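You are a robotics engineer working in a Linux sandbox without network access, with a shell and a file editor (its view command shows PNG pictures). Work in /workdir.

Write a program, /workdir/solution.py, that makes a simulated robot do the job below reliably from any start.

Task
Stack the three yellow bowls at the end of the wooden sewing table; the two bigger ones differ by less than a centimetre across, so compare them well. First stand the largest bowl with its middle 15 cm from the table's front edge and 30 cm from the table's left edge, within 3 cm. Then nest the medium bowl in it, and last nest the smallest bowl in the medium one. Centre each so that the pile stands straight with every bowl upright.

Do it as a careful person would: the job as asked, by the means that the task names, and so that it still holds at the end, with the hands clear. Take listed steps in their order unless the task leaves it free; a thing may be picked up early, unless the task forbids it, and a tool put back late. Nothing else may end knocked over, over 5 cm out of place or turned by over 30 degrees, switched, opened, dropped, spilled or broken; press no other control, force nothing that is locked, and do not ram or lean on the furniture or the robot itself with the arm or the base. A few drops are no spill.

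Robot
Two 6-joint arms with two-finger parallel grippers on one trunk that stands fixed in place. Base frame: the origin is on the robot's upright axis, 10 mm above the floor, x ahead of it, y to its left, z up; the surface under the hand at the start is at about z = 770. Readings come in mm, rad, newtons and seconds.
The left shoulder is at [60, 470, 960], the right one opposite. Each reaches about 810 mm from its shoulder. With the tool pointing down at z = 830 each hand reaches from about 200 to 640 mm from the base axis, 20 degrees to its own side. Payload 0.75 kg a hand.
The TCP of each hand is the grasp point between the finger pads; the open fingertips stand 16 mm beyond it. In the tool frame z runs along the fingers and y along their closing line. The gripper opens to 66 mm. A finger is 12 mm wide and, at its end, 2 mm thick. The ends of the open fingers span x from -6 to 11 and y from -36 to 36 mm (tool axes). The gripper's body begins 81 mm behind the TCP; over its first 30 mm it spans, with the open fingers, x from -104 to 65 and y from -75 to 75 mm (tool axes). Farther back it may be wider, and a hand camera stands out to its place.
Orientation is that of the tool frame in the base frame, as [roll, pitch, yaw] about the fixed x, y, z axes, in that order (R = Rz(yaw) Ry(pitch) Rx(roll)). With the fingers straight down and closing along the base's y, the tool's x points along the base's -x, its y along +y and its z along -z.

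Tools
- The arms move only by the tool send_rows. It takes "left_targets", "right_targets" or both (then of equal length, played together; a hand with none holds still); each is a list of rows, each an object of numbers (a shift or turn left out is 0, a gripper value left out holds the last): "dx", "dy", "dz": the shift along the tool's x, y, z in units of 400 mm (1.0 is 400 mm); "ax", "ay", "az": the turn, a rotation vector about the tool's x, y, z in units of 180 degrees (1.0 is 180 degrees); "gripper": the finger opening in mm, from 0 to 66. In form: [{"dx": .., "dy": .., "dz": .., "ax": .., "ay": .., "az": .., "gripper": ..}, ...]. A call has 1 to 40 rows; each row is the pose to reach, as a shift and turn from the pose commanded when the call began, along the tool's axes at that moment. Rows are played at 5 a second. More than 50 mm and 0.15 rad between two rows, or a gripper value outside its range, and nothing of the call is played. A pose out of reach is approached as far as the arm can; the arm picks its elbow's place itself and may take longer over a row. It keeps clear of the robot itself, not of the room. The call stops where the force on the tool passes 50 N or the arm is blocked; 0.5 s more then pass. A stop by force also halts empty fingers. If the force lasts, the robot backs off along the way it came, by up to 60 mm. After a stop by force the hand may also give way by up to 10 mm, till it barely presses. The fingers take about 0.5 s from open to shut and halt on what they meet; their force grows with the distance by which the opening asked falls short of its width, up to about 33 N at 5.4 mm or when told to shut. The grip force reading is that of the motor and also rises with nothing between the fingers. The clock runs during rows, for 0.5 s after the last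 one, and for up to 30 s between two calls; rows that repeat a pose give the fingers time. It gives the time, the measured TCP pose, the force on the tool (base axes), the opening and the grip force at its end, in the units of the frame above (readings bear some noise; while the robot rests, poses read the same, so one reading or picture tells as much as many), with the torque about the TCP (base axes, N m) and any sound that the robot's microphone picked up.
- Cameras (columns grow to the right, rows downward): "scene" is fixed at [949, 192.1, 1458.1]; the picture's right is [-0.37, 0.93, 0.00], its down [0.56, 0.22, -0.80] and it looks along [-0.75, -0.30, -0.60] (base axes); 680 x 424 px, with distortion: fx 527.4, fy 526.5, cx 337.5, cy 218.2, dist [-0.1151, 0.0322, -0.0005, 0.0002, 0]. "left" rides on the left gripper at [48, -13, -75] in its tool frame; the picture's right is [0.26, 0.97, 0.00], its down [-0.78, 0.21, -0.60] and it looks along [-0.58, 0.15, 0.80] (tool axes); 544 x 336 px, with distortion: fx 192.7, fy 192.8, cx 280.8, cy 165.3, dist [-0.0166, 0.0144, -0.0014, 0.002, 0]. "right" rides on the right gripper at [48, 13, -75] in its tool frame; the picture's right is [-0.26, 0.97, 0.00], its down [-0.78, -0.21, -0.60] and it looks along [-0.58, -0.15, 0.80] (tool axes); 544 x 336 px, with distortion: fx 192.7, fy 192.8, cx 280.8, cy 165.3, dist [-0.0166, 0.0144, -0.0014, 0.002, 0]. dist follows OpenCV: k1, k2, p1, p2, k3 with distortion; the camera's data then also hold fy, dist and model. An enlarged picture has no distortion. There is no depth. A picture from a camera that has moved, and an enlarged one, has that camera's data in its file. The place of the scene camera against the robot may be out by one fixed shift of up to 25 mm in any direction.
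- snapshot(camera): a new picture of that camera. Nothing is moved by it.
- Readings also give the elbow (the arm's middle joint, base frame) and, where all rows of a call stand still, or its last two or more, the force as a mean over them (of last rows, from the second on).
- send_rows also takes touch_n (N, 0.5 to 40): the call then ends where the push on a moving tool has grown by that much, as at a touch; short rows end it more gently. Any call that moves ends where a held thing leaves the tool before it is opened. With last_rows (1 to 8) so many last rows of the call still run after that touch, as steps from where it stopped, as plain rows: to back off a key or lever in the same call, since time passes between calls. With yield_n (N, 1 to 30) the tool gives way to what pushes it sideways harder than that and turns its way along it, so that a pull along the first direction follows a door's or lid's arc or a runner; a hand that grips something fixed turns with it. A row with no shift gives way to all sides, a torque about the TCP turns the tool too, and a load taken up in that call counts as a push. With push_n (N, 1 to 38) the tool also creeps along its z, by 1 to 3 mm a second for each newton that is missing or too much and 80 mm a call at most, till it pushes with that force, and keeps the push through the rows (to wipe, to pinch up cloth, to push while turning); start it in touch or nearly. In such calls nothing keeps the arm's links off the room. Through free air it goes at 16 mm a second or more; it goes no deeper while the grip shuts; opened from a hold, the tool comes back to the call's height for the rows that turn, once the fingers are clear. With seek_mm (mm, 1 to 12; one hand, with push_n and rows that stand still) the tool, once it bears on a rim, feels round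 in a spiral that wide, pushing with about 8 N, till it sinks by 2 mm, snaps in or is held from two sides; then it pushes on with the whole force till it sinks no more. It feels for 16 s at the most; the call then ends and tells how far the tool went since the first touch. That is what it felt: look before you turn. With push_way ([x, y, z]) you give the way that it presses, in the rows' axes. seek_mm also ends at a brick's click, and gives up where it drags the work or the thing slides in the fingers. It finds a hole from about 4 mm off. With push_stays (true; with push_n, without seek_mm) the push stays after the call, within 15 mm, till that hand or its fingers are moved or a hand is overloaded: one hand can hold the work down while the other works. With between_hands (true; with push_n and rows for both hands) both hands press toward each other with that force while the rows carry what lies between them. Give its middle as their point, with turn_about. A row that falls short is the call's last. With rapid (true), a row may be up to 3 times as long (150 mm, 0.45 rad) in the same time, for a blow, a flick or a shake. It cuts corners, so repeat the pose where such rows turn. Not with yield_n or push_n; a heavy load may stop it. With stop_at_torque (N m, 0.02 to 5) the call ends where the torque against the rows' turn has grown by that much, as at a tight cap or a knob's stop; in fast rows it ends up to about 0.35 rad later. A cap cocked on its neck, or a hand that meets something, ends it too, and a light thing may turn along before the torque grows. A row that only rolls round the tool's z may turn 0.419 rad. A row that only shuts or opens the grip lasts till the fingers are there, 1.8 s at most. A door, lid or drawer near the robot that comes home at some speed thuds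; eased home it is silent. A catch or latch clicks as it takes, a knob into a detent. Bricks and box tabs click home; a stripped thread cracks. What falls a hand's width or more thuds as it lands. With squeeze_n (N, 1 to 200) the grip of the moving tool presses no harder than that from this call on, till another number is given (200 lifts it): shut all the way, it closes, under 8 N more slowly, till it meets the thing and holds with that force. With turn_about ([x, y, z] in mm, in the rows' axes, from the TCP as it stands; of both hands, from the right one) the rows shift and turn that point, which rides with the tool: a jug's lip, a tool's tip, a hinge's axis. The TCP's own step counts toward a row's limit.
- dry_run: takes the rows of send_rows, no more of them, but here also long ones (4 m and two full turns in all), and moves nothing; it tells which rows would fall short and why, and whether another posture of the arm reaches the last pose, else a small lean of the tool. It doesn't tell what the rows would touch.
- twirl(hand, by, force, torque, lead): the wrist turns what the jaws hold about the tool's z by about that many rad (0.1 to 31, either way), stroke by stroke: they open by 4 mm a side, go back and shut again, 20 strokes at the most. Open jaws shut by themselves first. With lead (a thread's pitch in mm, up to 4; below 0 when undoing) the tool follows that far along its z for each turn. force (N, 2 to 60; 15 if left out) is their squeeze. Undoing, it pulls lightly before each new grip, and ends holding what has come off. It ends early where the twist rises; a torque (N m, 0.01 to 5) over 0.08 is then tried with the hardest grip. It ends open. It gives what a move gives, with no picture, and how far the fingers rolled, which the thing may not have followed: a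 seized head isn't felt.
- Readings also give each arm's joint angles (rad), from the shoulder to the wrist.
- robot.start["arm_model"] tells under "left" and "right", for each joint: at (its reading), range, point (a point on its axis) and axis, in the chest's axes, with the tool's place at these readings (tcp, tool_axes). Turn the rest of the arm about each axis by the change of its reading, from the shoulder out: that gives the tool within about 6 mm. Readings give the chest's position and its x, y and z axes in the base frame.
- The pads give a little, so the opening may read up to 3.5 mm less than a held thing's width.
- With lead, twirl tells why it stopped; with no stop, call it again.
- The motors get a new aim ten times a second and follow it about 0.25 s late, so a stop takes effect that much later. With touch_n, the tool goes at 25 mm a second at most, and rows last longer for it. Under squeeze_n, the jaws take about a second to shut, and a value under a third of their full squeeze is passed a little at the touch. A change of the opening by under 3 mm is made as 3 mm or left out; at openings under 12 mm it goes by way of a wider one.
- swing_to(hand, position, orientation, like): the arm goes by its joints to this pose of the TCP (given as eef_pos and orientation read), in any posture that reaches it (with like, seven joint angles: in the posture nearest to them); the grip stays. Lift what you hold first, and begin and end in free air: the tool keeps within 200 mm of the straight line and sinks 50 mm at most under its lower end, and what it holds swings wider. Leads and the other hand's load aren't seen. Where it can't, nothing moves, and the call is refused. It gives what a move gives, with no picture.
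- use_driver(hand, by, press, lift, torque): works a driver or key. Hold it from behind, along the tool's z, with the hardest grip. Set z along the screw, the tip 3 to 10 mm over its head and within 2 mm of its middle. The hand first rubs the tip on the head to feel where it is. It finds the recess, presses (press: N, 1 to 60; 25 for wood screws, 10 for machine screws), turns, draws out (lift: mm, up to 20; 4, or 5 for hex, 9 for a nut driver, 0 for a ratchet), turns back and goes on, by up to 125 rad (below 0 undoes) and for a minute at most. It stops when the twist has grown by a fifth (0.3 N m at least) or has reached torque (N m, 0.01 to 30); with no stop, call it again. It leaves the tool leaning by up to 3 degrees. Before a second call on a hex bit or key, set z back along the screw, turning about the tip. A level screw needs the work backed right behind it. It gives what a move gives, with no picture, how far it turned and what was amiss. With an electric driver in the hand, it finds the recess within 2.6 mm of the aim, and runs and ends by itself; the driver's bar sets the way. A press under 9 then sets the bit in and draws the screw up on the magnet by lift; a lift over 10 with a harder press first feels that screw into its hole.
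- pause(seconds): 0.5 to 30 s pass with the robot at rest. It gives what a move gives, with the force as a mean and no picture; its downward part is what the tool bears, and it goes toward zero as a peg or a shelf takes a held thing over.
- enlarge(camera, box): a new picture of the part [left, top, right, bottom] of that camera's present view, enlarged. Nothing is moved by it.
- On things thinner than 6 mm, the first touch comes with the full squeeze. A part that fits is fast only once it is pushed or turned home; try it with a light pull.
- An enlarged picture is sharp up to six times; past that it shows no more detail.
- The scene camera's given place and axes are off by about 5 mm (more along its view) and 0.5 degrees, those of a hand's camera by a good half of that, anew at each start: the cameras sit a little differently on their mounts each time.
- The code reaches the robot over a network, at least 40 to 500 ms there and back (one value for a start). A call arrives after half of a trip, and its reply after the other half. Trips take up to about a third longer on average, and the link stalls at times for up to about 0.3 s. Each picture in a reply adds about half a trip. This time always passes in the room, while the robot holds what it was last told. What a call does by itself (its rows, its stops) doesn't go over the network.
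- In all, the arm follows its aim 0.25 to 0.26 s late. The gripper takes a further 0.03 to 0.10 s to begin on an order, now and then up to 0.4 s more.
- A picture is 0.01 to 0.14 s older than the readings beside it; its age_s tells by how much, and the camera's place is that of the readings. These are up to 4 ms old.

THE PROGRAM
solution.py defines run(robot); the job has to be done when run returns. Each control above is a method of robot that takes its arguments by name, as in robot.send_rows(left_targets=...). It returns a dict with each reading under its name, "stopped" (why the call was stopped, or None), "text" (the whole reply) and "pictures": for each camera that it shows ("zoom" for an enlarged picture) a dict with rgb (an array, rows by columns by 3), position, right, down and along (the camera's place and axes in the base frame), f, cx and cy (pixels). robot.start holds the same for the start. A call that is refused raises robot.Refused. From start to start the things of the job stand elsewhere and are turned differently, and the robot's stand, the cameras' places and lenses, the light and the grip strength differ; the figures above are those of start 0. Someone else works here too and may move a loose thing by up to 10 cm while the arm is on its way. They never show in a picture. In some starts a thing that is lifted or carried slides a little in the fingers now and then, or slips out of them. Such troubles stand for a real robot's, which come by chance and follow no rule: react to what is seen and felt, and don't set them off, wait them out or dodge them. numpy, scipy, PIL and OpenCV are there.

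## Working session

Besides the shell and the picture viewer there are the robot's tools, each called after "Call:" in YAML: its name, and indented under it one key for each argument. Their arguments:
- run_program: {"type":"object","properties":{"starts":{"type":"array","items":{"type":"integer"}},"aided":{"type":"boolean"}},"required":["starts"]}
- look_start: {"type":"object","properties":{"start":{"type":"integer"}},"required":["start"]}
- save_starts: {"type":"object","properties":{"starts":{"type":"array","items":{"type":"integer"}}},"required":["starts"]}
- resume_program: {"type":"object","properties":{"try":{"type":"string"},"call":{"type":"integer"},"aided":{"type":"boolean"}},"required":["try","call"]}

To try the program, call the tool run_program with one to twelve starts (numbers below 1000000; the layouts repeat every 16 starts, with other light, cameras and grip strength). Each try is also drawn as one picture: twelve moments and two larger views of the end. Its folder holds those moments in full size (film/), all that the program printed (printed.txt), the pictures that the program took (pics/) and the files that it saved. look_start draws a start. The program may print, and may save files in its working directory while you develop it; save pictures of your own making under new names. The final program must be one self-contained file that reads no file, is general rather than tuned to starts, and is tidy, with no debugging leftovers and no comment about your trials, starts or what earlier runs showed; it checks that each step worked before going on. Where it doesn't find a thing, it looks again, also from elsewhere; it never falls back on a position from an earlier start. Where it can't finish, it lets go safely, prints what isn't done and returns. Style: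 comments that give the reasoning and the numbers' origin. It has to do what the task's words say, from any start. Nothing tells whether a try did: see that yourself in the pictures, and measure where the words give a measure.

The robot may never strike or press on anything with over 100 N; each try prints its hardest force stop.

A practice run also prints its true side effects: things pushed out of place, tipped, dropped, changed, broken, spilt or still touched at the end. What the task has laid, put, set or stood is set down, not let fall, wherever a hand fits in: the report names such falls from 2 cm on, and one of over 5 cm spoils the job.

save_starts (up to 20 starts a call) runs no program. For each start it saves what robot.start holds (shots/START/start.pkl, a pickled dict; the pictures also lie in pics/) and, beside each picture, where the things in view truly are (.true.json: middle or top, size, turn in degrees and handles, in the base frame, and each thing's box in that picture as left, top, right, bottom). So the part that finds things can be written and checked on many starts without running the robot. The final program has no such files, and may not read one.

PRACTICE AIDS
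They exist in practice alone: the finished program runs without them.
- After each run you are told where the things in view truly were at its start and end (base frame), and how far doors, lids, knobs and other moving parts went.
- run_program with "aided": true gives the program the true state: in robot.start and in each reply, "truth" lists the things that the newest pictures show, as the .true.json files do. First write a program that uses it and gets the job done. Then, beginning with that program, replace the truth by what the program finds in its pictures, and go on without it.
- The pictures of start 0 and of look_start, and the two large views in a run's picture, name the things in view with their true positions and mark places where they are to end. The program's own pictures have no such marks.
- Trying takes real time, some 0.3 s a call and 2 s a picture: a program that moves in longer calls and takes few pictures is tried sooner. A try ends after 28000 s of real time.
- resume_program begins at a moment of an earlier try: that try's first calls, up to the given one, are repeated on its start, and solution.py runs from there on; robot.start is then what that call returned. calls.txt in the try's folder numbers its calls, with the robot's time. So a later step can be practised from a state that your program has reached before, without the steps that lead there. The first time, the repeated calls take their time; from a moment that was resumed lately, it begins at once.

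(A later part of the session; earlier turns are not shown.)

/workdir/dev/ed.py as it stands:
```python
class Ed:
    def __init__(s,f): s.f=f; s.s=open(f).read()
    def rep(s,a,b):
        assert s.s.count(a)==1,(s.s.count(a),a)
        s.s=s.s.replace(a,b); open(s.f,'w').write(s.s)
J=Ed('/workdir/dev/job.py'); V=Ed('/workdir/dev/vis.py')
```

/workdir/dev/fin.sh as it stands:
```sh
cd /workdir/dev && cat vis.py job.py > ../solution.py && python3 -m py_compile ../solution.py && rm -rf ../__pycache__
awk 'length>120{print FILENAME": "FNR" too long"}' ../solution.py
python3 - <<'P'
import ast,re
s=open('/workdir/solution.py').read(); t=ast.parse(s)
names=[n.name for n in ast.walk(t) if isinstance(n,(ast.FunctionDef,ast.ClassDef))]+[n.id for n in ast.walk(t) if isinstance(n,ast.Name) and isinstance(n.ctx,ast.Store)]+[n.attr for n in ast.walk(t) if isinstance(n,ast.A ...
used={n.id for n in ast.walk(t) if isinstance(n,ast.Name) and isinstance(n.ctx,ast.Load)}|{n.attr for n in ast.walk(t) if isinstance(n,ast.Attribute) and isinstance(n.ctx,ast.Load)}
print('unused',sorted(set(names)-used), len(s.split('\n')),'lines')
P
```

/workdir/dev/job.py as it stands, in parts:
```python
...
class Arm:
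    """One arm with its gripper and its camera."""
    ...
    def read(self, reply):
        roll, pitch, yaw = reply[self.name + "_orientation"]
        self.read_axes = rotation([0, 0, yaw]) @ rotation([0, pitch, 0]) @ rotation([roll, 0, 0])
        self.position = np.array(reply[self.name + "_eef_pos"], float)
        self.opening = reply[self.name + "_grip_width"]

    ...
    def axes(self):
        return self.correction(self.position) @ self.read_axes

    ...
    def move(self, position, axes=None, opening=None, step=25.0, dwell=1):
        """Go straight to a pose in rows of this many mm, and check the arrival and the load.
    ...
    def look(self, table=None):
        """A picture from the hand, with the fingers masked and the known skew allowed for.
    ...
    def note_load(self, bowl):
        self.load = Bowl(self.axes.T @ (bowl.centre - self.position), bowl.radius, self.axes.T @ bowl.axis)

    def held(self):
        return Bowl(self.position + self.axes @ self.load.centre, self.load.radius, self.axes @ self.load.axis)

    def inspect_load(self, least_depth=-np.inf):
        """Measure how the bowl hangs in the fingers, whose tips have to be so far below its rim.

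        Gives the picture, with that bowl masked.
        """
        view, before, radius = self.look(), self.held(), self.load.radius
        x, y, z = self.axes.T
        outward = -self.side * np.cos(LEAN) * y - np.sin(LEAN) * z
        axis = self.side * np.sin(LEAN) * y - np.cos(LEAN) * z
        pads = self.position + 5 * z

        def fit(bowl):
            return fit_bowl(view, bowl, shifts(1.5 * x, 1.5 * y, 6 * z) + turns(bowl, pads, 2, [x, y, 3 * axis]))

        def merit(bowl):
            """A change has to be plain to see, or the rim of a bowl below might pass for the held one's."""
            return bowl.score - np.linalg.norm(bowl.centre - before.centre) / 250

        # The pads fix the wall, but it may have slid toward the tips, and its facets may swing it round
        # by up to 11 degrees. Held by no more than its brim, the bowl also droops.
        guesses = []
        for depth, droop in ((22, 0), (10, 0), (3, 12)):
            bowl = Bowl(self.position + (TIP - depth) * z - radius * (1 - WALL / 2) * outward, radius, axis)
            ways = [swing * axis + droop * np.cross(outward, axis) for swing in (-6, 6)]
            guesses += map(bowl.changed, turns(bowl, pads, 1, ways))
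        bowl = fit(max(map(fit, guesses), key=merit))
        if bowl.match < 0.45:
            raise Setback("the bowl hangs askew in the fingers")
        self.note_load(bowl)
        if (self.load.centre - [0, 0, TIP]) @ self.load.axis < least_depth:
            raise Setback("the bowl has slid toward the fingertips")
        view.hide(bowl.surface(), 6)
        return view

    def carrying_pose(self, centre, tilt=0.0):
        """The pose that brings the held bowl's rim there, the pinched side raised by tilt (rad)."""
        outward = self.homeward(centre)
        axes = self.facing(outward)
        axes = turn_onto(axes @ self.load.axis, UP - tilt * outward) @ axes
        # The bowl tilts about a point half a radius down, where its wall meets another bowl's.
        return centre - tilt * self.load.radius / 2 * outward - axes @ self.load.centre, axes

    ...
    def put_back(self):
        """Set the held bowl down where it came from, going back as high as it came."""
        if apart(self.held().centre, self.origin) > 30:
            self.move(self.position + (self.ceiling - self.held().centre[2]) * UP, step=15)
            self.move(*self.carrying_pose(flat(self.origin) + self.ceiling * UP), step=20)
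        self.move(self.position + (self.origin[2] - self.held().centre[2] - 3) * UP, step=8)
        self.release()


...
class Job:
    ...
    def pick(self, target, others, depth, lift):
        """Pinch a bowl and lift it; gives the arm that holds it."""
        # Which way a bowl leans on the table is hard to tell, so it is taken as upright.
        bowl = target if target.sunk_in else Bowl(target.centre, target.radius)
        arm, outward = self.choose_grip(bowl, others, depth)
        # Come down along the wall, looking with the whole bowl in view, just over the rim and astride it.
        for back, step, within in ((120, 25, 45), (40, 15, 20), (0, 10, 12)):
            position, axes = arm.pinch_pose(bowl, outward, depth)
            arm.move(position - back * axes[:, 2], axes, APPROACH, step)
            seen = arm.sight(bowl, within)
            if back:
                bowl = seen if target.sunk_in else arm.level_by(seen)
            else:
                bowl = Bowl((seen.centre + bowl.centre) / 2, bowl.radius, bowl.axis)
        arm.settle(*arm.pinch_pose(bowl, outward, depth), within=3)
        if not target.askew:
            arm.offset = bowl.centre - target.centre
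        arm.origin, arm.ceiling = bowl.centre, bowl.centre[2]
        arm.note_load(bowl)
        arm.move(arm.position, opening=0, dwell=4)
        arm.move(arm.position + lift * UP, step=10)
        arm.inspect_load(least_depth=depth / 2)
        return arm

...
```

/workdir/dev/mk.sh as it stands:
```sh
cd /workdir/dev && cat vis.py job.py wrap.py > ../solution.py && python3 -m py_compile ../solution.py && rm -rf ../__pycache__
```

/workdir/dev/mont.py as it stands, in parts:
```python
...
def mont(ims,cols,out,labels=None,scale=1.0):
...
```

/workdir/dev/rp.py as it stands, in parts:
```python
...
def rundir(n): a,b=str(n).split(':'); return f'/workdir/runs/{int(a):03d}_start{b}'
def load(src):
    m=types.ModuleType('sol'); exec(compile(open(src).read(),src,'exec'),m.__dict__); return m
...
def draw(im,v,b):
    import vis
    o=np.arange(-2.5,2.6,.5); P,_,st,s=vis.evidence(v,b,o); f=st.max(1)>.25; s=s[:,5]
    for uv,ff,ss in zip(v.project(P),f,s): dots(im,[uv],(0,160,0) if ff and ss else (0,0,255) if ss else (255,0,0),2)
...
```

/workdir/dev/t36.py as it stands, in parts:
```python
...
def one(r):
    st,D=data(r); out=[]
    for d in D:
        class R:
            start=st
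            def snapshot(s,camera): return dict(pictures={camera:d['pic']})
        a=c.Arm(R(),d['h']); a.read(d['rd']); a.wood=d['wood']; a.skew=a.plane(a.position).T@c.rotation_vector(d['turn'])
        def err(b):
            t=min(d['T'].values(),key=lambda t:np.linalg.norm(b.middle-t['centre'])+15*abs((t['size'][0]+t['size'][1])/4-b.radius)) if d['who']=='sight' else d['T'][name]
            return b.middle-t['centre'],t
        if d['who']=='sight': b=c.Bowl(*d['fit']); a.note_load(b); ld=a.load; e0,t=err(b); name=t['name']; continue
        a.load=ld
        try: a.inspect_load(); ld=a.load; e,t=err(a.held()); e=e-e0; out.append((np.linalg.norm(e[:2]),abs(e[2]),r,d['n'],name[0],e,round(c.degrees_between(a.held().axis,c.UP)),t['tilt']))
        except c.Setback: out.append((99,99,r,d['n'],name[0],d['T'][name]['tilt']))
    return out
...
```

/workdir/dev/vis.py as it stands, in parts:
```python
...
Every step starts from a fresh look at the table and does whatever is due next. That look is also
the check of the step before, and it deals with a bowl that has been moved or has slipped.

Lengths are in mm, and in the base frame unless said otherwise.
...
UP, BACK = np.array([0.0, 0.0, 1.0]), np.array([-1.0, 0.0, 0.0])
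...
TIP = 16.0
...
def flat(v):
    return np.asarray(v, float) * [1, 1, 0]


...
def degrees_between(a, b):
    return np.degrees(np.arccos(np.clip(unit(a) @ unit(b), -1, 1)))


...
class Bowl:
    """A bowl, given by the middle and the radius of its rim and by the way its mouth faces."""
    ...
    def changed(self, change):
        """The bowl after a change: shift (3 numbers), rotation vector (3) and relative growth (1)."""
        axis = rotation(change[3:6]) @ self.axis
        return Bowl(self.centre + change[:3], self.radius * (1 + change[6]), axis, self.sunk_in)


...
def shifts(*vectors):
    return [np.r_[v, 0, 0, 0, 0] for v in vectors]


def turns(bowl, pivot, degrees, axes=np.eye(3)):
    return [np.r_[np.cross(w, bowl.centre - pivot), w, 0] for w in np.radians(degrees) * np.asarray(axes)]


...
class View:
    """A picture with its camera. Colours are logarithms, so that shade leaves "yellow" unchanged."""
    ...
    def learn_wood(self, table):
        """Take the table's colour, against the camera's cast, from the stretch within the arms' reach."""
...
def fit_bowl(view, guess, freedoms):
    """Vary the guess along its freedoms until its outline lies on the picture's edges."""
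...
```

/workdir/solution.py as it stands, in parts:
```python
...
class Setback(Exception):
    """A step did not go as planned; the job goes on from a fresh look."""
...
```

Call:
run_program:
  starts: [182]
  aided: true

```text
start 182: the program ran to its end; ended at 157 s after 128 calls; force stops 0; side effects: none; picture: runs/046_start182/film.png
truly, at the start (base frame, mm): large bowl middle [473.0, -211.0, 829.0], turned 84.0 degrees; sewing table top top [402.0, -1118.0, 784.0], turned -96.0 degrees; medium bowl middle [442.0, 195.0, 827.0], turned -168.0 degrees; small bowl middle [322.0, -179.0, 818.0], turned 87.0 degrees; marking chalk middle [562.0, -231.0, 788.0], turned 43.0 degrees; coat button middle [574.0, -292.0, 787.0], turned -73.0 degrees; pattern weight middle [570.0, -332.0, 803.0], turned 84.0 degrees; pattern weight middle [583.0, -394.0, 803.0], turned 84.0 degrees; pattern weight middle [557.0, -451.0, 803.0], turned 84.0 degrees; hem piece middle [600.0, -31.0, 785.0], its own corners [[674.0, -114.0, 785.0], [693.0, 23.0, 786.0], [528.0, 48.0, 786.0], [509.0, -88.0, 786.0]], 100% lying open; thread spool middle [805.0, -207.0, 1071.0], turned 176.0 degrees
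truly, at the end (base frame, mm): large bowl middle [409.0, -20.0, 829.0], turned 114.0 degrees; sewing table top top [402.0, -1118.0, 784.0], turned -96.0 degrees; medium bowl middle [409.0, -20.0, 836.0], turned 165.0 degrees; small bowl middle [411.0, -23.0, 832.0], turned 68.0 degrees; pattern weight middle [557.0, -451.0, 803.0], turned 84.0 degrees; pattern weight middle [583.0, -394.0, 803.0], turned 84.0 degrees; pattern weight middle [570.0, -332.0, 803.0], turned 84.0 degrees; tracing sheet middle [559.0, -613.0, 785.0], its own corners [[641.0, -692.0, 785.0], [656.0, -553.0, 785.0], [477.0, -533.0, 785.0], [462.0, -672.0, 785.0]], 100% lying open; coat button middle [574.0, -292.0, 787.0], turned -73.0 degrees; marking chalk middle [562.0, -231.0, 788.0], turned 43.0 degrees
truly, parts that move: hand crank machine crank turns from 0 (shut) to 360 (open) degrees: 0 at the start, 0 to 0 on the way, 0 at the end; hand crank machine bobbin drawer slides from 0 (shut) to 55 (open) mm: 0 at the start, 0 to 0 on the way, 0 at the end; light pad key slides from 0 (shut) to 3 (open) mm: -0 at the start, -0 to -0 on the way, -0 at the end; hand crank machine feed dog slides from -3 (shut) to 3 (open) mm: 0 at the start, 0 to 0 on the way, 0 at the end; hand crank machine needle bar slides from 0 (shut) to 24 (open) mm: 0 at the start, 0 to 0 on the way, 0 at the end; hand crank machine foot lever turns from 0 (shut) to 50 (open) degrees: 0 at the start, 0 to 0 on the way, 0 at the end; hand crank machine presser foot slides from 0 (shut) to 13 (open) mm: 0 at the start, 0 to 0 on the way, 0 at the end
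SURVEY goal [409.8 -15.4 784.3] radii [75.1 71.5 56.5] shift [-5.   6.6 -3.6]
Done: the three bowls stand nested at their place.
```

```bash
cd /workdir/dev; sh fin.sh; cat ../runs/045_start182/pics/136_right.json | head -c 700; echo; cat > t37.py <<'P'
# in-hand fit on pictures of a final-build run (tool pose from the picture's camera data)
from rp import *
import json
np.set_printoptions(precision=1,suppress=True)
open('/tmp/cur.py','w').write(open('vis.py').read()+open('job.py').read()); c=load('/tmp/cur.py')
st=pickle.load(open(rundir('46:182')+'/log.pkl','rb'))[0][2]
def arm_for(run,name,opening=3.5):
    h=name.split('_')[1]; d=rundir(run); pic=json.load(open(f'{d}/pics/{name}.json')); pic['rgb']=cv2.imread(f'{d}/pics/{name}.png')[...,::-1].copy()
    if 'f' not in pic: pic['f']=pic['fx']
    class R:
        start=st
        def snapshot(s,camera): return dict(pictures={camera:pic})
    a=c.Arm(R(),h); p0=st['pictures'][h]; C0=np.array([p0[k] for k in('right','down','along')]).T; C=np.array([pic[k] for k in('right','down','along')]).T
    T=C@C0.T; a.position=np.array(pic['position'])+T@(a.position-p0['position']); a.read_axes=T@a.read_axes; a.opening=opening
    v=c.View(json.load(open(f'{d}/pics/000_{h}.json'))|dict(rgb=cv2.imread(f'{d}/pics/000_{h}.png')[...,::-1].copy())); v.learn_wood(780); a.wood=v.wood
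    return a,pic
def nominal(a):
    return np.array([0,a.side*np.sin(c.LEAN),-np.cos(c.LEAN)])
if __name__=='__main__':
    ims=[];lab=[]
    for seq in sys.argv[3:]:
        ld=None
        for n in seq.split(','):
            a,pic=arm_for(sys.argv[1],n); R=float(sys.argv[2]); ax=nominal(a); out=np.array([0,-a.side*np.cos(c.LEAN),-np.sin(c.LEAN)])
            a.load=ld or c.Bowl(np.array([0,0,16-19])-R*out,R,ax)
            keep=[]; f0=c.fit_bowl
            def fb(*x): b=f0(*x); keep.append((x[0],b)); return b
            c.fit_bowl=fb
            try: a.inspect_load(); e=''
            except c.Setback as x: e=x
            c.fit_bowl=f0; v,b=keep[-1]; a.note_load(b); ld=a.load
            print(n,'m%.2f sc%.2f'%(b.match,b.score),'depth %.0f'%((ld.centre-[0,0,16])@ld.axis),'droop %.0f roll %.0f'%(np.degrees(np.arcsin(-ld.axis@out)),np.degrees(np.arcsin(ld.axis[0]))),e)
            im=pic['rgb'][...,::-1].copy(); v.maps=np.dstack([v.maps[...,:2],np.ones_like(v.maps[...,0])]); draw(im,v,b); ims.append(im); lab.append(n)
    mont(ims,3,'a.png',lab)
P
python3 t37.py 45:182 56.5 136_right,138_right,142_right 201_right,203_right,206_right 262_right 299_right,301_right
```

```text
unused ['_', '__init__', 'run'] 1134 lines
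{"position": [347.7, -285.0, 951.8], "right": [-0.5647, -0.7915, -0.2336], "down": [-0.6895, 0.297, 0.6606], "along": [-0.4536, 0.5341, -0.7135], "f": 192.7, "cx": 280.8, "cy": 165.3, "fy": 192.8, "dist": [-0.0166, 0.0144, -0.0014, 0.002, 0], "model": "radial", "age_s": 0.045}
136_right m0.96 sc0.48 depth 15 droop 1 roll 2 
138_right m0.53 sc0.38 depth 6 droop 3 roll 1 
142_right m0.51 sc0.28 depth 1 droop 12 roll 1 
201_right m0.98 sc0.56 depth 16 droop -0 roll 4 
203_right m0.91 sc0.50 depth 9 droop 13 roll 2 
206_right m0.28 sc0.12 depth 10 droop -0 roll -1 the bowl hangs askew in the fingers
262_right m0.92 sc0.49 depth 15 droop 0 roll 2 
299_right m0.92 sc0.48 depth 15 droop -1 roll 1 
301_right m0.96 sc0.52 depth 17 droop -2 roll 1 
```

View /workdir/dev/a.png

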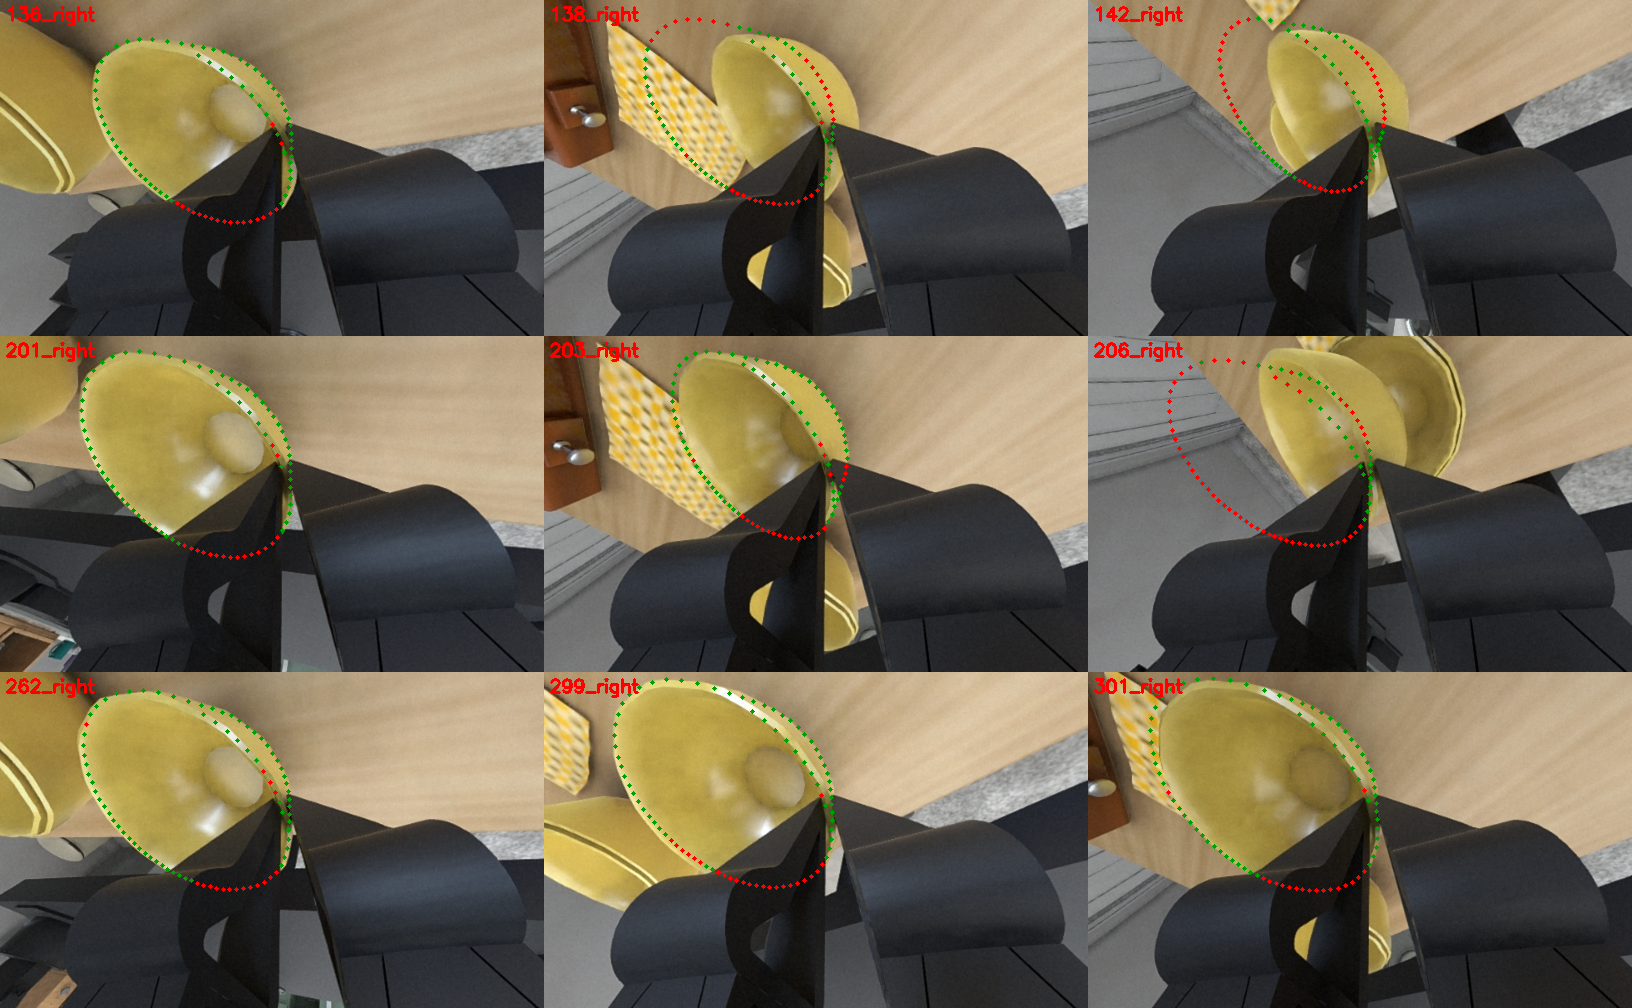

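```bash
cd /workdir/dev; cp job.py old/job_v2.py; cp vis.py old/vis_v2.py; python3 - <<'P'
from ed import *
J.rep("for depth, droop in ((22, 0), (10, 0), (3, 12)):","for depth, droop in ((22, 0), (10, 0), (3, 12), (3, 26)):")
P
python3 t37.py 45:182 56.5 136_right,138_right,142_right 201_right,203_right,206_right 262_right 299_right,301_right
sed -e 's/^a=np.array.*$//' -e 's/^for x in sorted.*$//' -e "s/round(c.degrees_between(a.held().axis,c.UP)),t\['tilt'\]/round(c.degrees_between(a.held().axis,c.UP)),t['tilt'],round((ld.centre-[0,0,16])@ld.axis),round(c.degrees_between(ld.axis,[0,a.side*np.sin(c.LEAN),-np.cos(c.LEAN)]))/" t36.py > t38.py
cat >> t38.py <<'P'
a=np.array([x[:2] for x in o]); print(len(a),np.percentile(a,[50,90,97],axis=0).T.round(1).tolist())
ok=[x for x in o if x[0]!=99]; print('fails',[x[2:] for x in o if x[0]==99]); print('droop pct',np.percentile([x[-1] for x in ok],[50,90,95,99]))
for x in sorted(ok,key=lambda x:-np.hypot(*x[:2]))[:6]+[x for x in ok if x[-1]>6]: print(*x[2:])
P
time python3 t38.py 46:182 2>&1 | tail -40
```

```text
136_right m0.96 sc0.48 depth 15 droop 1 roll 2 
138_right m0.53 sc0.38 depth 6 droop 3 roll 1 
142_right m0.51 sc0.28 depth 1 droop 12 roll 1 
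201_right m0.98 sc0.56 depth 16 droop -0 roll 4 
203_right m0.91 sc0.50 depth 9 droop 13 roll 2 
206_right m0.66 sc0.36 depth 3 droop 28 roll 5 
262_right m0.92 sc0.49 depth 15 droop 0 roll 2 
299_right m0.92 sc0.48 depth 15 droop -1 roll 1 
301_right m0.96 sc0.52 depth 17 droop -2 roll 1 
160 [[3.4, 8.7, 10.1], [2.4, 6.1, 9.0]]
fails []
droop pct [1. 3. 4. 4.]
37:0 147 s [  7.   7. -21.] 1 15 -9 4
37:0 144 s [  4.   5. -18.] 4 18 -3 5
37:2 139 m [ -7. -10.  -5.] 3 1 11 4
37:0 141 s [ 3. -4. 12.] 2 19 25 2
37:2 147 m [-1. -9. -7.] 0 4 11 3
37:2 109 m [-3. -8.  7.] 5 3 22 4
34:169 107 m [-1.  1.  5.] 15 15 10 16
real	0m27.821s
user	0m43.032s
sys	0m0.876s
```

```bash
cd /workdir/dev; cat > t39.py <<'P'
from t37 import *
import itertools
for n in ['136_right','138_right','142_right','206_right','203_right']:
    a,pic=arm_for('45:182',n); view=a.look(); x,y,z=a.axes.T; R=56.5
    out=-a.side*np.cos(c.LEAN)*y-np.sin(c.LEAN)*z; axis=a.side*np.sin(c.LEAN)*y-np.cos(c.LEAN)*z; pads=a.position+5*z
    fit=lambda b:c.fit_bowl(view,b,c.shifts(1.5*x,1.5*y,6*z)+c.turns(b,pads,2,[x,y,3*axis]))
    res=[]
    for droop,roll,sw in itertools.product((12,19,26,33,40),(-10,0,10),(-14,-6,6)):
        b=c.Bowl(a.position+(16-3)*z-R*(1-c.WALL/2)*out,R,axis); g=b.changed(c.turns(b,pads,1,[sw*axis+droop*np.cross(out,axis)+roll*y])[0])
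        f1=fit(g); f=fit(f1); a.note_load(f); ld=a.load
        res.append((round(f.score,2),round(f1.score,2),round(f.match,2),droop,roll,sw,'depth',round((ld.centre-[0,0,16])@ld.axis),'droop',round(np.degrees(np.arcsin(-f.axis@out))),'roll',round(np.degrees(np.arcsin(ld.axis[0]))),ld.centre.round().tolist()))
    print(n)
    for r in sorted(res,reverse=True)[:3]+[r for r in res if r[3:5]==(26,0)]: print('  ',*r)
P
python3 t39.py
```

```text
136_right
   0.4 0.29 0.94 12 -10 -6 depth 23 droop 6 roll 9 [4.0, -53.0, 12.0]
   0.38 0.3 0.76 12 0 -6 depth 16 droop 6 roll 1 [2.0, -53.0, 19.0]
   0.38 0.29 0.89 12 -10 6 depth 21 droop 5 roll 9 [4.0, -54.0, 13.0]
   0.21 0.16 0.36 26 0 -14 depth -2 droop 28 roll -5 [-7.0, -45.0, 61.0]
   0.21 0.19 0.33 26 0 -6 depth -2 droop 28 roll -4 [-9.0, -42.0, 58.0]
   0.24 0.23 0.37 26 0 6 depth -3 droop 27 roll -3 [-12.0, -41.0, 57.0]
138_right
   0.52 0.44 0.87 19 -10 -6 depth 7 droop 24 roll 6 [-0.0, -42.0, 40.0]
   0.51 0.46 0.87 26 -10 -6 depth 10 droop 26 roll 7 [0.0, -42.0, 39.0]
   0.51 0.45 0.88 19 0 -6 depth 4 droop 23 roll 3 [-1.0, -42.0, 43.0]
   0.45 0.4 0.81 26 0 -14 depth 1 droop 27 roll 2 [-1.0, -43.0, 53.0]
   0.47 0.45 0.85 26 0 -6 depth 1 droop 27 roll 2 [-1.0, -42.0, 52.0]
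   0.47 0.46 0.85 26 0 6 depth 1 droop 27 roll 2 [-1.0, -42.0, 51.0]
142_right
   0.39 0.33 0.77 26 -10 -6 depth 8 droop 30 roll 7 [1.0, -38.0, 42.0]
   0.39 0.33 0.74 26 0 6 depth 3 droop 30 roll 2 [0.0, -38.0, 48.0]
   0.38 0.33 0.74 26 0 -6 depth 3 droop 30 roll 2 [0.0, -38.0, 48.0]
   0.33 0.29 0.72 26 0 -14 depth -3 droop 33 roll 1 [-1.0, -37.0, 61.0]
   0.38 0.33 0.74 26 0 -6 depth 3 droop 30 roll 2 [0.0, -38.0, 48.0]
   0.39 0.33 0.74 26 0 6 depth 3 droop 30 roll 2 [0.0, -38.0, 48.0]
206_right
   0.36 0.32 0.66 26 0 -6 depth 3 droop 28 roll 5 [8.0, -40.0, 49.0]
   0.34 0.31 0.65 33 0 -6 depth 7 droop 30 roll 6 [9.0, -41.0, 48.0]
   0.34 0.28 0.66 26 -10 -6 depth 4 droop 28 roll 7 [9.0, -41.0, 49.0]
   0.33 0.31 0.63 26 0 -14 depth 3 droop 28 roll 5 [9.0, -41.0, 51.0]
   0.36 0.32 0.66 26 0 -6 depth 3 droop 28 roll 5 [8.0, -40.0, 49.0]
   0.33 0.29 0.67 26 0 6 depth 2 droop 28 roll 6 [9.0, -41.0, 51.0]
203_right
   0.5 0.47 0.91 12 0 -6 depth 9 droop 13 roll 2 [7.0, -45.0, 28.0]
   0.5 0.44 0.9 12 0 -14 depth 10 droop 13 roll 3 [8.0, -46.0, 28.0]
   0.5 0.42 0.93 12 -10 -6 depth 14 droop 13 roll 7 [8.0, -45.0, 25.0]
   0.45 0.39 0.78 26 0 -14 depth 10 droop 20 roll 4 [9.0, -47.0, 37.0]
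   0.46 0.4 0.85 26 0 -6 depth 9 droop 20 roll 4 [8.0, -47.0, 37.0]
   0.45 0.37 0.78 26 0 6 depth 10 droop 21 roll 4 [9.0, -47.0, 37.0]
```

```bash
cd /workdir/dev; python3 - <<'P'
from ed import *
J.rep("return bowl.score - np.linalg.norm(bowl.centre - before.centre) / 250","return bowl.score + bowl.match / 2 - np.linalg.norm(bowl.centre - before.centre) / 200")
P
python3 t37.py 45:182 56.5 136_right,138_right,142_right 201_right,203_right,206_right 136_right,142_right 201_right,206_right 262_right 299_right,301_right,304_right,307_right
ls ../runs | tail -32 | tr '\n' ' '; python3 t38.py 46:182 38:1 38:6 38:7 38:8 38:9 38:10 2>&1 | tail -30
```

```text
136_right m0.94 sc0.48 depth 15 droop 1 roll 2 
138_right m0.85 sc0.47 depth 1 droop 27 roll 2 
142_right m0.74 sc0.39 depth 3 droop 30 roll 2 
201_right m0.98 sc0.56 depth 16 droop -0 roll 4 
203_right m0.91 sc0.50 depth 9 droop 13 roll 2 
206_right m0.66 sc0.36 depth 3 droop 28 roll 5 
136_right m0.94 sc0.48 depth 15 droop 1 roll 2 
142_right m0.74 sc0.39 depth 3 droop 30 roll 2 
201_right m0.98 sc0.56 depth 16 droop -0 roll 4 
206_right m0.66 sc0.36 depth 3 droop 28 roll 5 
262_right m0.92 sc0.49 depth 15 droop 0 roll 2 
299_right m0.92 sc0.48 depth 15 droop -1 roll 1 
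301_right m0.96 sc0.52 depth 17 droop -2 roll 1 
304_right m0.78 sc0.49 depth 15 droop -2 roll 2 
307_right m0.73 sc0.45 depth 16 droop -2 roll 3 
037_start2 037_start3 037_start4 037_start5 038_start1 038_start10 038_start6 038_start7 038_start8 038_start9 039_start9 040_start10 041_start8 042_start10 043_start8 044_start170 044_start171 044_start172 044_start173 044_start174 044_start175 045_start176 045_start177 045_start178 045_start179 045_start180 045_start181 045_start182 045_start183 045_start184 045_start185 046_start182 212 [[3.1, 8.7, 10.4], [2.3, 5.6, 8.4]]
fails []
droop pct [1. 3. 3. 5.]
37:0 144 s [  5.   7. -22.] 3 18 -9 5
37:0 147 s [  7.   7. -21.] 1 15 -9 4
30:30 61 m [12. -2. -5.] 1 4 8 4
37:0 141 s [ 3. -4. 12.] 2 19 25 2
34:169 153 m [ -2. -12.  -2.] 5 1 11 5
34:169 155 m [ -2. -11.  -4.] 2 3 10 5
34:169 107 m [-1.  1.  5.] 15 15 10 16
```

```bash
cd /workdir/dev; python3 - <<'P'
from ed import *
J.rep('''    def inspect_load(self, least_depth=-np.inf):
        """Measure how the bowl hangs in the fingers, whose tips have to be so far below its rim.

        Gives the picture, with that bowl masked.
        """''','''    def inspect_load(self, least_depth=None):
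        """Measure how the bowl hangs in the fingers; gives the picture, with that bowl masked.

        With least_depth, the hold has to be firm: no droop, and the fingertips so far below the rim.
        """''')
J.rep('''        if (self.load.centre - [0, 0, TIP]) @ self.load.axis < least_depth:
''','''        # Pinched firmly, a bowl lies true to the pads within 5 degrees.
        depth = (self.load.centre - [0, 0, TIP]) @ self.load.axis
        if least_depth and (depth < least_depth or degrees_between(bowl.axis, axis) > 10):
''')
J.rep('''            self.move(*self.carrying_pose(flat(self.origin) + self.ceiling * UP), step=20)
''','''            self.move(self.position + flat(self.origin - self.held().centre), step=20)
''')
J.rep('''        arm.inspect_load(least_depth=depth / 2)
''','''        arm.inspect_load(least_depth=None if target.sunk_in else depth / 2)
''')
V.rep('''the check of the step before, and it deals with a bowl that has been moved or has slipped.
''','''the check of the step before, and it deals with a bowl that has been moved or has slipped: one that
lies on its side is rolled upright, and one that sits cocked in the pile is lifted out and nested anew.
''')
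P
cat droptest.py; sh fin.sh
```

```text
_mv=Arm.move; PEND={'m':True,'s':True}
def _move(self, position, axes=None, opening=None, step=25.0, dwell=1):
    f=sys._getframe(1)
    if f.f_code.co_name=='nest' and axes is not None and step==20:
        k='s' if f.f_locals['nested'] else 'm'
        if PEND[k]:
            PEND[k]=False
            D=np.random.default_rng(int(abs(position[0])*1000)).uniform(*{'m':(30,72),'s':(35,70)}[k])
            print(f'Drop {k} {D:.0f}')
            _mv(self, position+D*unit(flat(self.position-position)), axes, None, 20)
            _mv(self, self.position, opening=12, dwell=4)
            raise Setback('dropped')
    return _mv(self, position, axes, opening, step, dwell)
Arm.move=_move
unused ['_', '__init__', 'run'] 1137 lines
```

```bash
cd /workdir/dev; cat > pbtest.py <<'P'

_il2=Arm.inspect_load; DONE=set()
def _ilx(self, least_depth=None):
    r=_il2(self, least_depth); f=sys._getframe(1); who=f.f_code.co_name
    key=None
    if who=='stand': key='l'
    if who=='nest': key=(f.f_locals['nested'], least_depth is None)
    if key is not None and key not in DONE:
        DONE.add(key); raise Setback(f'forced {key}')
    return r
Arm.inspect_load=_ilx
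P
sh mk.sh; cat pbtest.py >> ../solution.py
```

```text
(no output)
```

Call:
run_program:
  starts: [3,8,12]
  aided: true

```text
start 3: the program ran to its end; ended at 359 s after 261 calls; force stops 0; side effects: none; picture: runs/047_start3/film.png
truly, at the start (base frame, mm): large bowl middle [532.0, -122.0, 818.0], turned 95.0 degrees; sewing table top top [641.0, -1026.0, 774.0], turned -85.0 degrees; medium bowl middle [394.0, 255.0, 816.0], turned 126.0 degrees; small bowl middle [368.0, -194.0, 807.0], turned -148.0 degrees
truly, at the end (base frame, mm): large bowl middle [434.0, 69.0, 818.0], turned 107.0 degrees; sewing table top top [641.0, -1026.0, 774.0], turned -85.0 degrees; medium bowl middle [434.0, 69.0, 825.0], turned 81.0 degrees; small bowl middle [436.0, 72.0, 821.0], turned 43.0 degrees; pattern weight middle [661.0, -342.0, 793.0], turned 95.0 degrees
truly, parts that move: hand crank machine crank turns from 0 (shut) to 360 (open) degrees: 0 at the start, 0 to 0 on the way, 0 at the end; light pad key slides from 0 (shut) to 3 (open) mm: -0 at the start, -0 to -0 on the way, -0 at the end; hand crank machine bobbin drawer slides from 0 (shut) to 55 (open) mm: 0 at the start, 0 to 0 on the way, 0 at the end; hand crank machine needle bar slides from 0 (shut) to 24 (open) mm: 0 at the start, 0 to 0 on the way, 0 at the end; hand crank machine presser foot slides from 0 (shut) to 13 (open) mm: 0 at the start, 0 to 0 on the way, 0 at the end
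SURVEY goal [437.5  58.6 774.4] radii [73.9 70.3 55.9] shift [ 2.8 17.2 -7.2]
Setback: the bowl is not where it was seen last.
Setback: forced l.
Setback: forced (0, False).
Setback: forced (0, True).
Setback: forced (1, False).
Setback: forced (1, True).
Done: the three bowls stand nested at their place.

start 8: the program ran to its end; ended at 516 s after 290 calls; force stops 0; side effects: none; picture: runs/047_start8/film.png
truly, at the start (base frame, mm): large bowl middle [512.0, -182.0, 821.0], turned 84.0 degrees; sewing table top top [445.0, -1090.0, 775.0], turned -96.0 degrees; medium bowl middle [476.0, 222.0, 819.0], turned -68.0 degrees; small bowl middle [365.0, -146.0, 809.0], turned 84.0 degrees; marking chalk middle [601.0, -202.0, 779.0], turned -137.0 degrees; coat button middle [614.0, -263.0, 777.0], turned 107.0 degrees; pattern weight middle [610.0, -303.0, 794.0], turned 84.0 degrees
truly, at the end (base frame, mm): large bowl middle [450.0, 15.0, 821.0], turned 118.0 degrees; sewing table top top [445.0, -1090.0, 775.0], turned -96.0 degrees; medium bowl middle [450.0, 15.0, 828.0], turned -139.0 degrees; small bowl middle [447.0, 18.0, 824.0], turned 17.0 degrees; pattern weight middle [597.0, -423.0, 794.0], turned 84.0 degrees; pattern weight middle [623.0, -365.0, 794.0], turned 84.0 degrees; tracing sheet middle [600.0, -584.0, 775.0], its own corners [[682.0, -663.0, 775.0], [696.0, -524.0, 775.0], [518.0, -505.0, 775.0], [503.0, -644.0, 776.0]], 100% lying open; pattern weight middle [610.0, -303.0, 794.0], turned 84.0 degrees; coat button middle [614.0, -263.0, 777.0], turned 107.0 degrees
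truly, parts that move: hand crank machine crank turns from 0 (shut) to 360 (open) degrees: 0 at the start, 0 to 0 on the way, 0 at the end; presser feet drawer slides from 0 (shut) to 328 (open) mm: 0 at the start, 0 to 0 on the way, 0 at the end; light pad key slides from 0 (shut) to 3 (open) mm: -0 at the start, -0 to -0 on the way, -0 at the end; hand crank machine bobbin drawer slides from 0 (shut) to 55 (open) mm: 0 at the start, 0 to 0 on the way, 0 at the end; hand crank machine needle bar slides from 0 (shut) to 24 (open) mm: 0 at the start, 0 to 0 on the way, 0 at the end; hand crank machine feed dog slides from -3 (shut) to 3 (open) mm: 0 at the start, 0 to 0 on the way, 0 at the end; hand crank machine foot lever turns from 0 (shut) to 50 (open) degrees: 0 at the start, 0 to 0 on the way, 0 at the end; hand crank machine presser foot slides from 0 (shut) to 13 (open) mm: 0 at the start, 0 to 0 on the way, 0 at the end
SURVEY goal [453.9  10.2 775.4] radii [76.4 72.5 57.7] shift [-10.9 -10.8 -11.9]
Setback: forced l.
Setback: forced (0, False).
Setback: forced (0, True).
Setback: forced (1, False).
Setback: forced (1, True).
Done: the three bowls stand nested at their place.

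start 12: the program ran to its end; ended at 372 s after 265 calls; force stops 0; side effects: none; picture: runs/047_start12/film.png
truly, at the start (base frame, mm): large bowl middle [445.0, -220.0, 830.0], turned 90.0 degrees; medium bowl middle [351.0, 174.0, 828.0], turned 154.0 degrees; small bowl middle [288.0, -182.0, 819.0], turned 176.0 degrees; coat button middle [555.0, -289.0, 788.0], turned 113.0 degrees; pattern weight middle [555.0, -330.0, 805.0], turned 90.0 degrees; pattern weight middle [575.0, -390.0, 805.0], turned 90.0 degrees; hem piece middle [552.0, -28.0, 786.0], its own corners [[635.0, -102.0, 786.0], [639.0, 36.0, 787.0], [472.0, 43.0, 787.0], [468.0, -94.0, 787.0]], 100% lying open; pattern weight middle [555.0, -450.0, 805.0], turned 90.0 degrees; thread spool middle [775.0, -180.0, 1073.0], turned -177.0 degrees; presser feet drawer middle [439.0, 30.0, 641.0], slid to 0.0 (shut 0.0, open 328.0)
truly, at the end (base frame, mm): large bowl middle [368.0, -20.0, 830.0], turned 144.0 degrees; sewing table top top [474.0, -1130.0, 786.0], turned -90.0 degrees; medium bowl middle [368.0, -20.0, 841.0], turned 105.0 degrees; small bowl middle [369.0, -18.0, 837.0], turned 78.0 degrees; pattern weight middle [555.0, -450.0, 805.0], turned 90.0 degrees; pattern weight middle [555.0, -330.0, 805.0], turned 90.0 degrees; pattern weight middle [575.0, -390.0, 805.0], turned 90.0 degrees; coat button middle [555.0, -289.0, 788.0], turned 113.0 degrees; marking chalk middle [536.0, -231.0, 790.0], turned -131.0 degrees; tracing sheet middle [575.0, -610.0, 786.0], its own corners [[664.0, -680.0, 786.0], [665.0, -540.0, 786.0], [485.0, -540.0, 786.0], [484.0, -680.0, 786.0]], 100% lying open
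truly, parts that move: presser feet drawer slides from 0 (shut) to 328 (open) mm: 0 at the start, 0 to 0 on the way, 0 at the end; hand crank machine crank turns from 0 (shut) to 360 (open) degrees: 0 at the start, 0 to 0 on the way, 0 at the end; hand crank machine bobbin drawer slides from 0 (shut) to 55 (open) mm: 0 at the start, 0 to 0 on the way, 0 at the end; zippers drawer slides from 0 (shut) to 328 (open) mm: 0 at the start, 0 to 0 on the way, 0 at the end; hand crank machine needle bar slides from 0 (shut) to 24 (open) mm: 0 at the start, 0 to 0 on the way, 0 at the end; hand crank machine foot lever turns from 0 (shut) to 50 (open) degrees: 0 at the start, 0 to 0 on the way, 0 at the end; hand crank machine presser foot slides from 0 (shut) to 13 (open) mm: 0 at the start, 0 to 0 on the way, 0 at the end
SURVEY goal [360.4 -33.9 785.8] radii [75.3 71.3 57.2] shift [  0.8   8.1 -14.1]
Setback: forced l.
Setback: forced (0, False).
Setback: forced (0, True).
Setback: forced (1, False).
Setback: the bowl is not in the fingers.
Setback: forced (1, True).
Done: the three bowls stand nested at their place.
```

```bash
cd /workdir/dev; python3 summ.py 47; grep 'TRUE' ../runs/047_start12/log.txt | grep -v 'TRUE s' | tail -6; grep 'TRUE s' ../runs/047_start12/log.txt | tail -1; ls ../runs/047_start12/pics | grep zoom.png | tail -2; python3 - <<'P'
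import glob,re,numpy as np
o=[]
for f in sorted(glob.glob('/workdir/runs/0[2-4]*/log.txt')):
    L=open(f).read()
    if 'Done:' not in L: continue
    T={}
    for l in L.split('\n'):
        w=l.split()
        if w and w[0]=='TRUE': T[w[1]]=[float(x) for x in re.findall(r'-?\d+\.?\d*',l)]
    if len(T)==3: o.append((T['m'][2]-T['l'][2],T['m'][3],T['s'][3],np.hypot(T['s'][0]-T['m'][0],T['s'][1]-T['m'][1]),f.split('/')[3]))
a=np.array([x[:4] for x in o]); print(len(a)); print(np.percentile(a,[50,90,97,100],axis=0).round(1)); print([x for x in o if x[1]>3 or x[2]>3][-12:])
P
```

```text
3: L/M 1.051 goal(164,-68) pile (112,-261) (-4,11) (-4,11) (-4,11) (4,11) (4,11) (4,11) (3,10) fall m4/8° m15/4° s9/7° end 10 (0,0) (4,0) ['bowl is not where it was seen ', 'Setback: forced l.', 'Setback: forced (0, False).', 'Setback: forced (0, True).', 'Setback: forced (1, False).', 'Setback: forced (1, True).']
8: L/M 1.054 goal(0,0) pile (52,-199) (-4,-3) (-4,-3) (-4,-3) (-48,41) (-2,0) (-2,0) (-2,0) (-2,0) fall m13/4° s4/3° s12/6° end 2 (0,1) (4,1) ['Setback: forced l.', 'Setback: forced (0, False).', 'Setback: forced (0, True).', 'Setback: forced (1, False).', 'Setback: forced (1, True).']
12: L/M 1.056 goal(-1,1) pile (85,-184) (-1,7) (-1,7) (-1,7) (6,8) (6,8) (6,8) (3,10) fall m7/5° s7/4° end 11 (0,0) (2,0) ['Setback: forced l.', 'Setback: forced (0, False).', 'Setback: forced (0, True).', 'Setback: forced (1, False).', 'bowl is not in the fingers.', 'Setback: forced (1, True).']
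      TRUE m [371 -20 848] tilt 5 foot 806 R 69.75
      TRUE m [371 -22 841] tilt 0 foot 798 R 69.75
      TRUE l [372 -20 830] tilt 0 foot 786 R 73.5
      TRUE m [372 -20 841] tilt 0 foot 798 R 69.75
      TRUE l [368 -20 830] tilt 0 foot 786 R 73.5
      TRUE m [368 -20 841] tilt 0 foot 798 R 69.75
      TRUE s [369 -18 837] tilt 0 foot 804 R 56.25
259_zoom.png
298_zoom.png
29
[[ 7.   1.   1.   3.2]
 [ 7.   1.   1.   4.1]
 [10.2  1.   1.   4.5]
 [11.   1.   1.   4.5]]
[]
```

```bash
cd /workdir/dev; grep -n 'TRUE l' ../runs/047_start8/log.txt | tail -14; n=$(grep -n 'TRUE l \[40[0-9]' ../runs/047_start8/log.txt | head -1 | cut -d: -f1); sed -n "$((n-42)),$((n+8))p" ../runs/047_start8/log.txt | tr -s ' ' | cut -c1-130
```

```text
65:      TRUE l [ 511 -194  845] tilt 2 foot 800 R 75.5
70:      TRUE l [454  11 867] tilt 2 foot 822 R 75.5
77:      TRUE l [ 504 -183  823] tilt 3 foot 778 R 75.5
82:      TRUE l [ 504 -184  821] tilt 0 foot 776 R 75.5
111:      TRUE l [ 497 -185  840] tilt 2 foot 794 R 75.5
116:      TRUE l [455   6 874] tilt 1 foot 828 R 75.5
121:      TRUE l [448  13 822] tilt 2 foot 776 R 75.5
127:      TRUE l [448  12 821] tilt 0 foot 776 R 75.5
256:      TRUE l [450  10 822] tilt 3 foot 776 R 75.5
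262:      TRUE l [404  56 821] tilt 0 foot 776 R 75.5
278:      TRUE l [403  57 822] tilt 1 foot 776 R 75.5
283:      TRUE l [449  16 823] tilt 4 foot 778 R 75.5
290:      TRUE l [452  14 822] tilt 2 foot 776 R 75.5
296:      TRUE l [450  15 821] tilt 0 foot 776 R 75.5
 161 fit close_up [481.7 209. 861. ] R72.5 tilt [0. 0.] d [-0. 0. -0.2] m0.95 s1.00 m err [ 2.7 -4. -0. ]
 162 fit close_up [450.6 7.7 865.2] R76.1 tilt [0. 0.] d [ 0.2 0.9 -7.4] m0.92 s1.00 l err [ 2.6 -4.3 0.1]
 162 fit close_up [450.4 7.6 865. ] R75.9 tilt [0. 0.] d [-0.1 -0.1 -0.2] m0.92 s1.00 l err [ 2.4 -4.4 -0. ]
 162 fit find_cocked [450.6 7.8 865.6] R76.4 tilt [0. 0.] d [0.2 0.2 0. ] m0.93 s1.00 l err [ 2.6 -4.2 0.3]
 163 fit close_up [ 367.8 -149.1 843.7] R57.9 tilt [0. 0.] d [ 0.7 3.2 -4.9] m1.00 s0.77 s err [ 2.8 -3.1 1.3]
 163 fit close_up [ 367.8 -149.3 843.5] R57.7 tilt [0. 0.] d [-0. -0.2 -0.2] m1.00 s0.77 s err [ 2.8 -3.3 1.2]
 stock [([450, 8], 75.9, 0, False), ([482, 209], 72.5, 0, False), ([368, -149], 57.7, 0, False)]
165 t299 l pick<nest n11 at [383 214 967] err [ 0.6 5.2 -7.8] w44.0 F[-10 12 -3] 
 166 fit seek [481.5 203.5 860.1] R72.5 tilt [0.5 0.7] d [-0.2 -5.5 -0.9] m0.98 s0.82
167 t302 l pick<nest n6 at [402 201 897] err [-0.5 -3.1 0.5] w44.0 F[ 2 -2 6] 
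 168 fit sight [480.1 205.8 862.5] R72.5 tilt [ 0.1 -0.1] d [-2. 1.5 1.9] m0.90 s0.75 m err [ 1. -7.2 1.5]
169 t304 l pick<nest n5 at [411 205 859] err [ 0.6 -1.1 -1. ] w44.0 F[ 2 -4 7] 
 170 fit sight [480.3 206. 860.6] R72.5 tilt [ 0.1 -0.5] d [ 0.1 0.3 -2. ] m0.86 s0.69 m err [ 1.2 -6.6 -0.5]
171 t307 l pick<nest n5 at [410 205 858] err [-0.1 0.5 -1.1] w3.6 F[ 3 -3 6] 
172 t309 l pick<nest n5 at [409 206 882] err [-1.1 0.5 -5.5] w3.6 F[ -2 0 -14] 
 TRUE m [479 213 841] tilt 1 foot 798 R 71.5
 173 fit load [478.7 205.2 886.8] R72.5 tilt [ 0.3 -0.2] d [-0.5 -0.4 0.2] m0.86 s0.50 m err [-0.5 -7.7 3.8]
 depth 21
174 t313 l carry_low<nest n9 at [502 178 889] err [-0.2 -0.4 2.6] w3.6 F[-19 12 -5] 
 TRUE m [560 145 848] tilt 1 foot 804 R 71.5
 175 fit load [560.3 139. 891.2] R72.5 tilt [ 0.1 -1.7] d [ 0.2 0.1 -0.4] m0.89 s0.53 m err [ 0.2 -4.7 1.2]
 depth 19
176 t316 l nest<step n6 at [502 179 965] err [-0.1 0.8 -6.4] w3.6 F[ -2 1 -13] 
177 t318 l nest<step n9 at [407 59 974] err [2.8 0.2 4.6] w3.6 F[-14 19 -10] 
 TRUE m [456 12 935] tilt 2 foot 892 R 71.5
 178 fit load [450.7 6.1 982.6] R72.5 tilt [-0.2 3. ] d [-1.4 -0.4 0.6] m0.63 s0.49 m err [-5.2 -8.1 5.6]
 depth 21
 178 fit nest [448.9 2.9 865.3] R76.4 tilt [0. 0.] d [ 0. -1.5 -0.3] m1.00 s0.38 l err [ 0.9 -9.1 -0. ]
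179 t321 l settle<nest n5 at [404 59 933] err [-1.1 2.1 -2.1] w3.6 F[-8 11 -4] 
 TRUE m [452 14 891] tilt 2 foot 848 R 71.5
 180 fit load [449. 6. 935.9] R72.5 tilt [ 1.1 -0.5] d [0.1 0.8 0.4] m0.63 s0.49 m err [-3.9 -7.7 2.9]
 depth 20
 180 fit nest [447.9 1.8 865.5] R76.4 tilt [0. 0.] d [-1.1 -1.1 0.2] m1.00 s0.32 l err [ -0.1 -10.2 0.1]
181 t324 l settle<nest n5 at [404 53 905] err [ 0.3 -1.5 3.4] w3.6 F[ 4 -4 3] 
182 t325 l settle<nest n2 at [402 54 900] err [-0.9 -0.9 -1.1] w3.6 F[-2 2 0] 
183 t327 l settle<nest n5 at [405 52 886] err [-0.2 -0.9 0.4] w3.6 F[-16 19 -4] 
 TRUE l [450 10 822] tilt 3 foot 776 R 75.5
 TRUE m [452 8 841] tilt 4 foot 798 R 71.5
185 t330 l release<release n5 at [406 52 886] err [ 1.1 -0.1 0.6] w16.4 F[-15 16 -5] 
186 t332 l release<release n8 at [403 54 937] err [ 0.9 -0.1 0.6] w16.4 F[ -2 3 -10] 
187 t334 l park<take_stock n5 at [393 66 986] err [-0.7 -0. 0.5] w16.4 F[-1 0 -8] 
188 t338 l park<take_stock n17 at [ 318 440 1040] err [-1.8 0.4 4.2] w66.0 F[13 -1 4] 
 TRUE l [404 56 821] tilt 0 foot 776 R 75.5
 TRUE m [404 56 828] tilt 1 foot 784 R 71.5
 190 fit close_up [406.1 51.5 866.2] R77.0 tilt [0. 0.] d [-0.7 0.2 -8.2] m0.99 s1.00 l err [ 2.1 -4.5 0.6]
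 190 fit close_up [406. 51.4 865.9] R76.7 tilt [0. 0.] d [-0.1 -0.1 -0.3] m0.99 s1.00 l err [ 2. -4.6 0.4]
 190 fit find_cocked [405.9 51.3 865.6] R76.4 tilt [0. 0.] d [-0.1 -0.1 0. ] m1.00 s1.00 l err [ 1.9 -4.7 0.3]
 191 fit close_up [ 367.8 -149.2 843.7] R57.9 tilt [0. 0.] d [ 0.4 3. -5. ] m0.99 s0.87 s err [ 2.8 -3.2 1.3]
 191 fit close_up [ 367.7 -149.3 843.5] R57.7 tilt [0. 0.] d [-0.1 -0.1 -0.2] m1.00 s0.87 s err [ 2.7 -3.3 1.2]
 stock [([406, 51], 76.7, 1, False), ([368, -149], 57.7, 0, False)]
193 t347 l pick<stand n14 at [340 132 965] err [-1. 3.3 -7.5] w44.0 F[-10 12 -3] 
```

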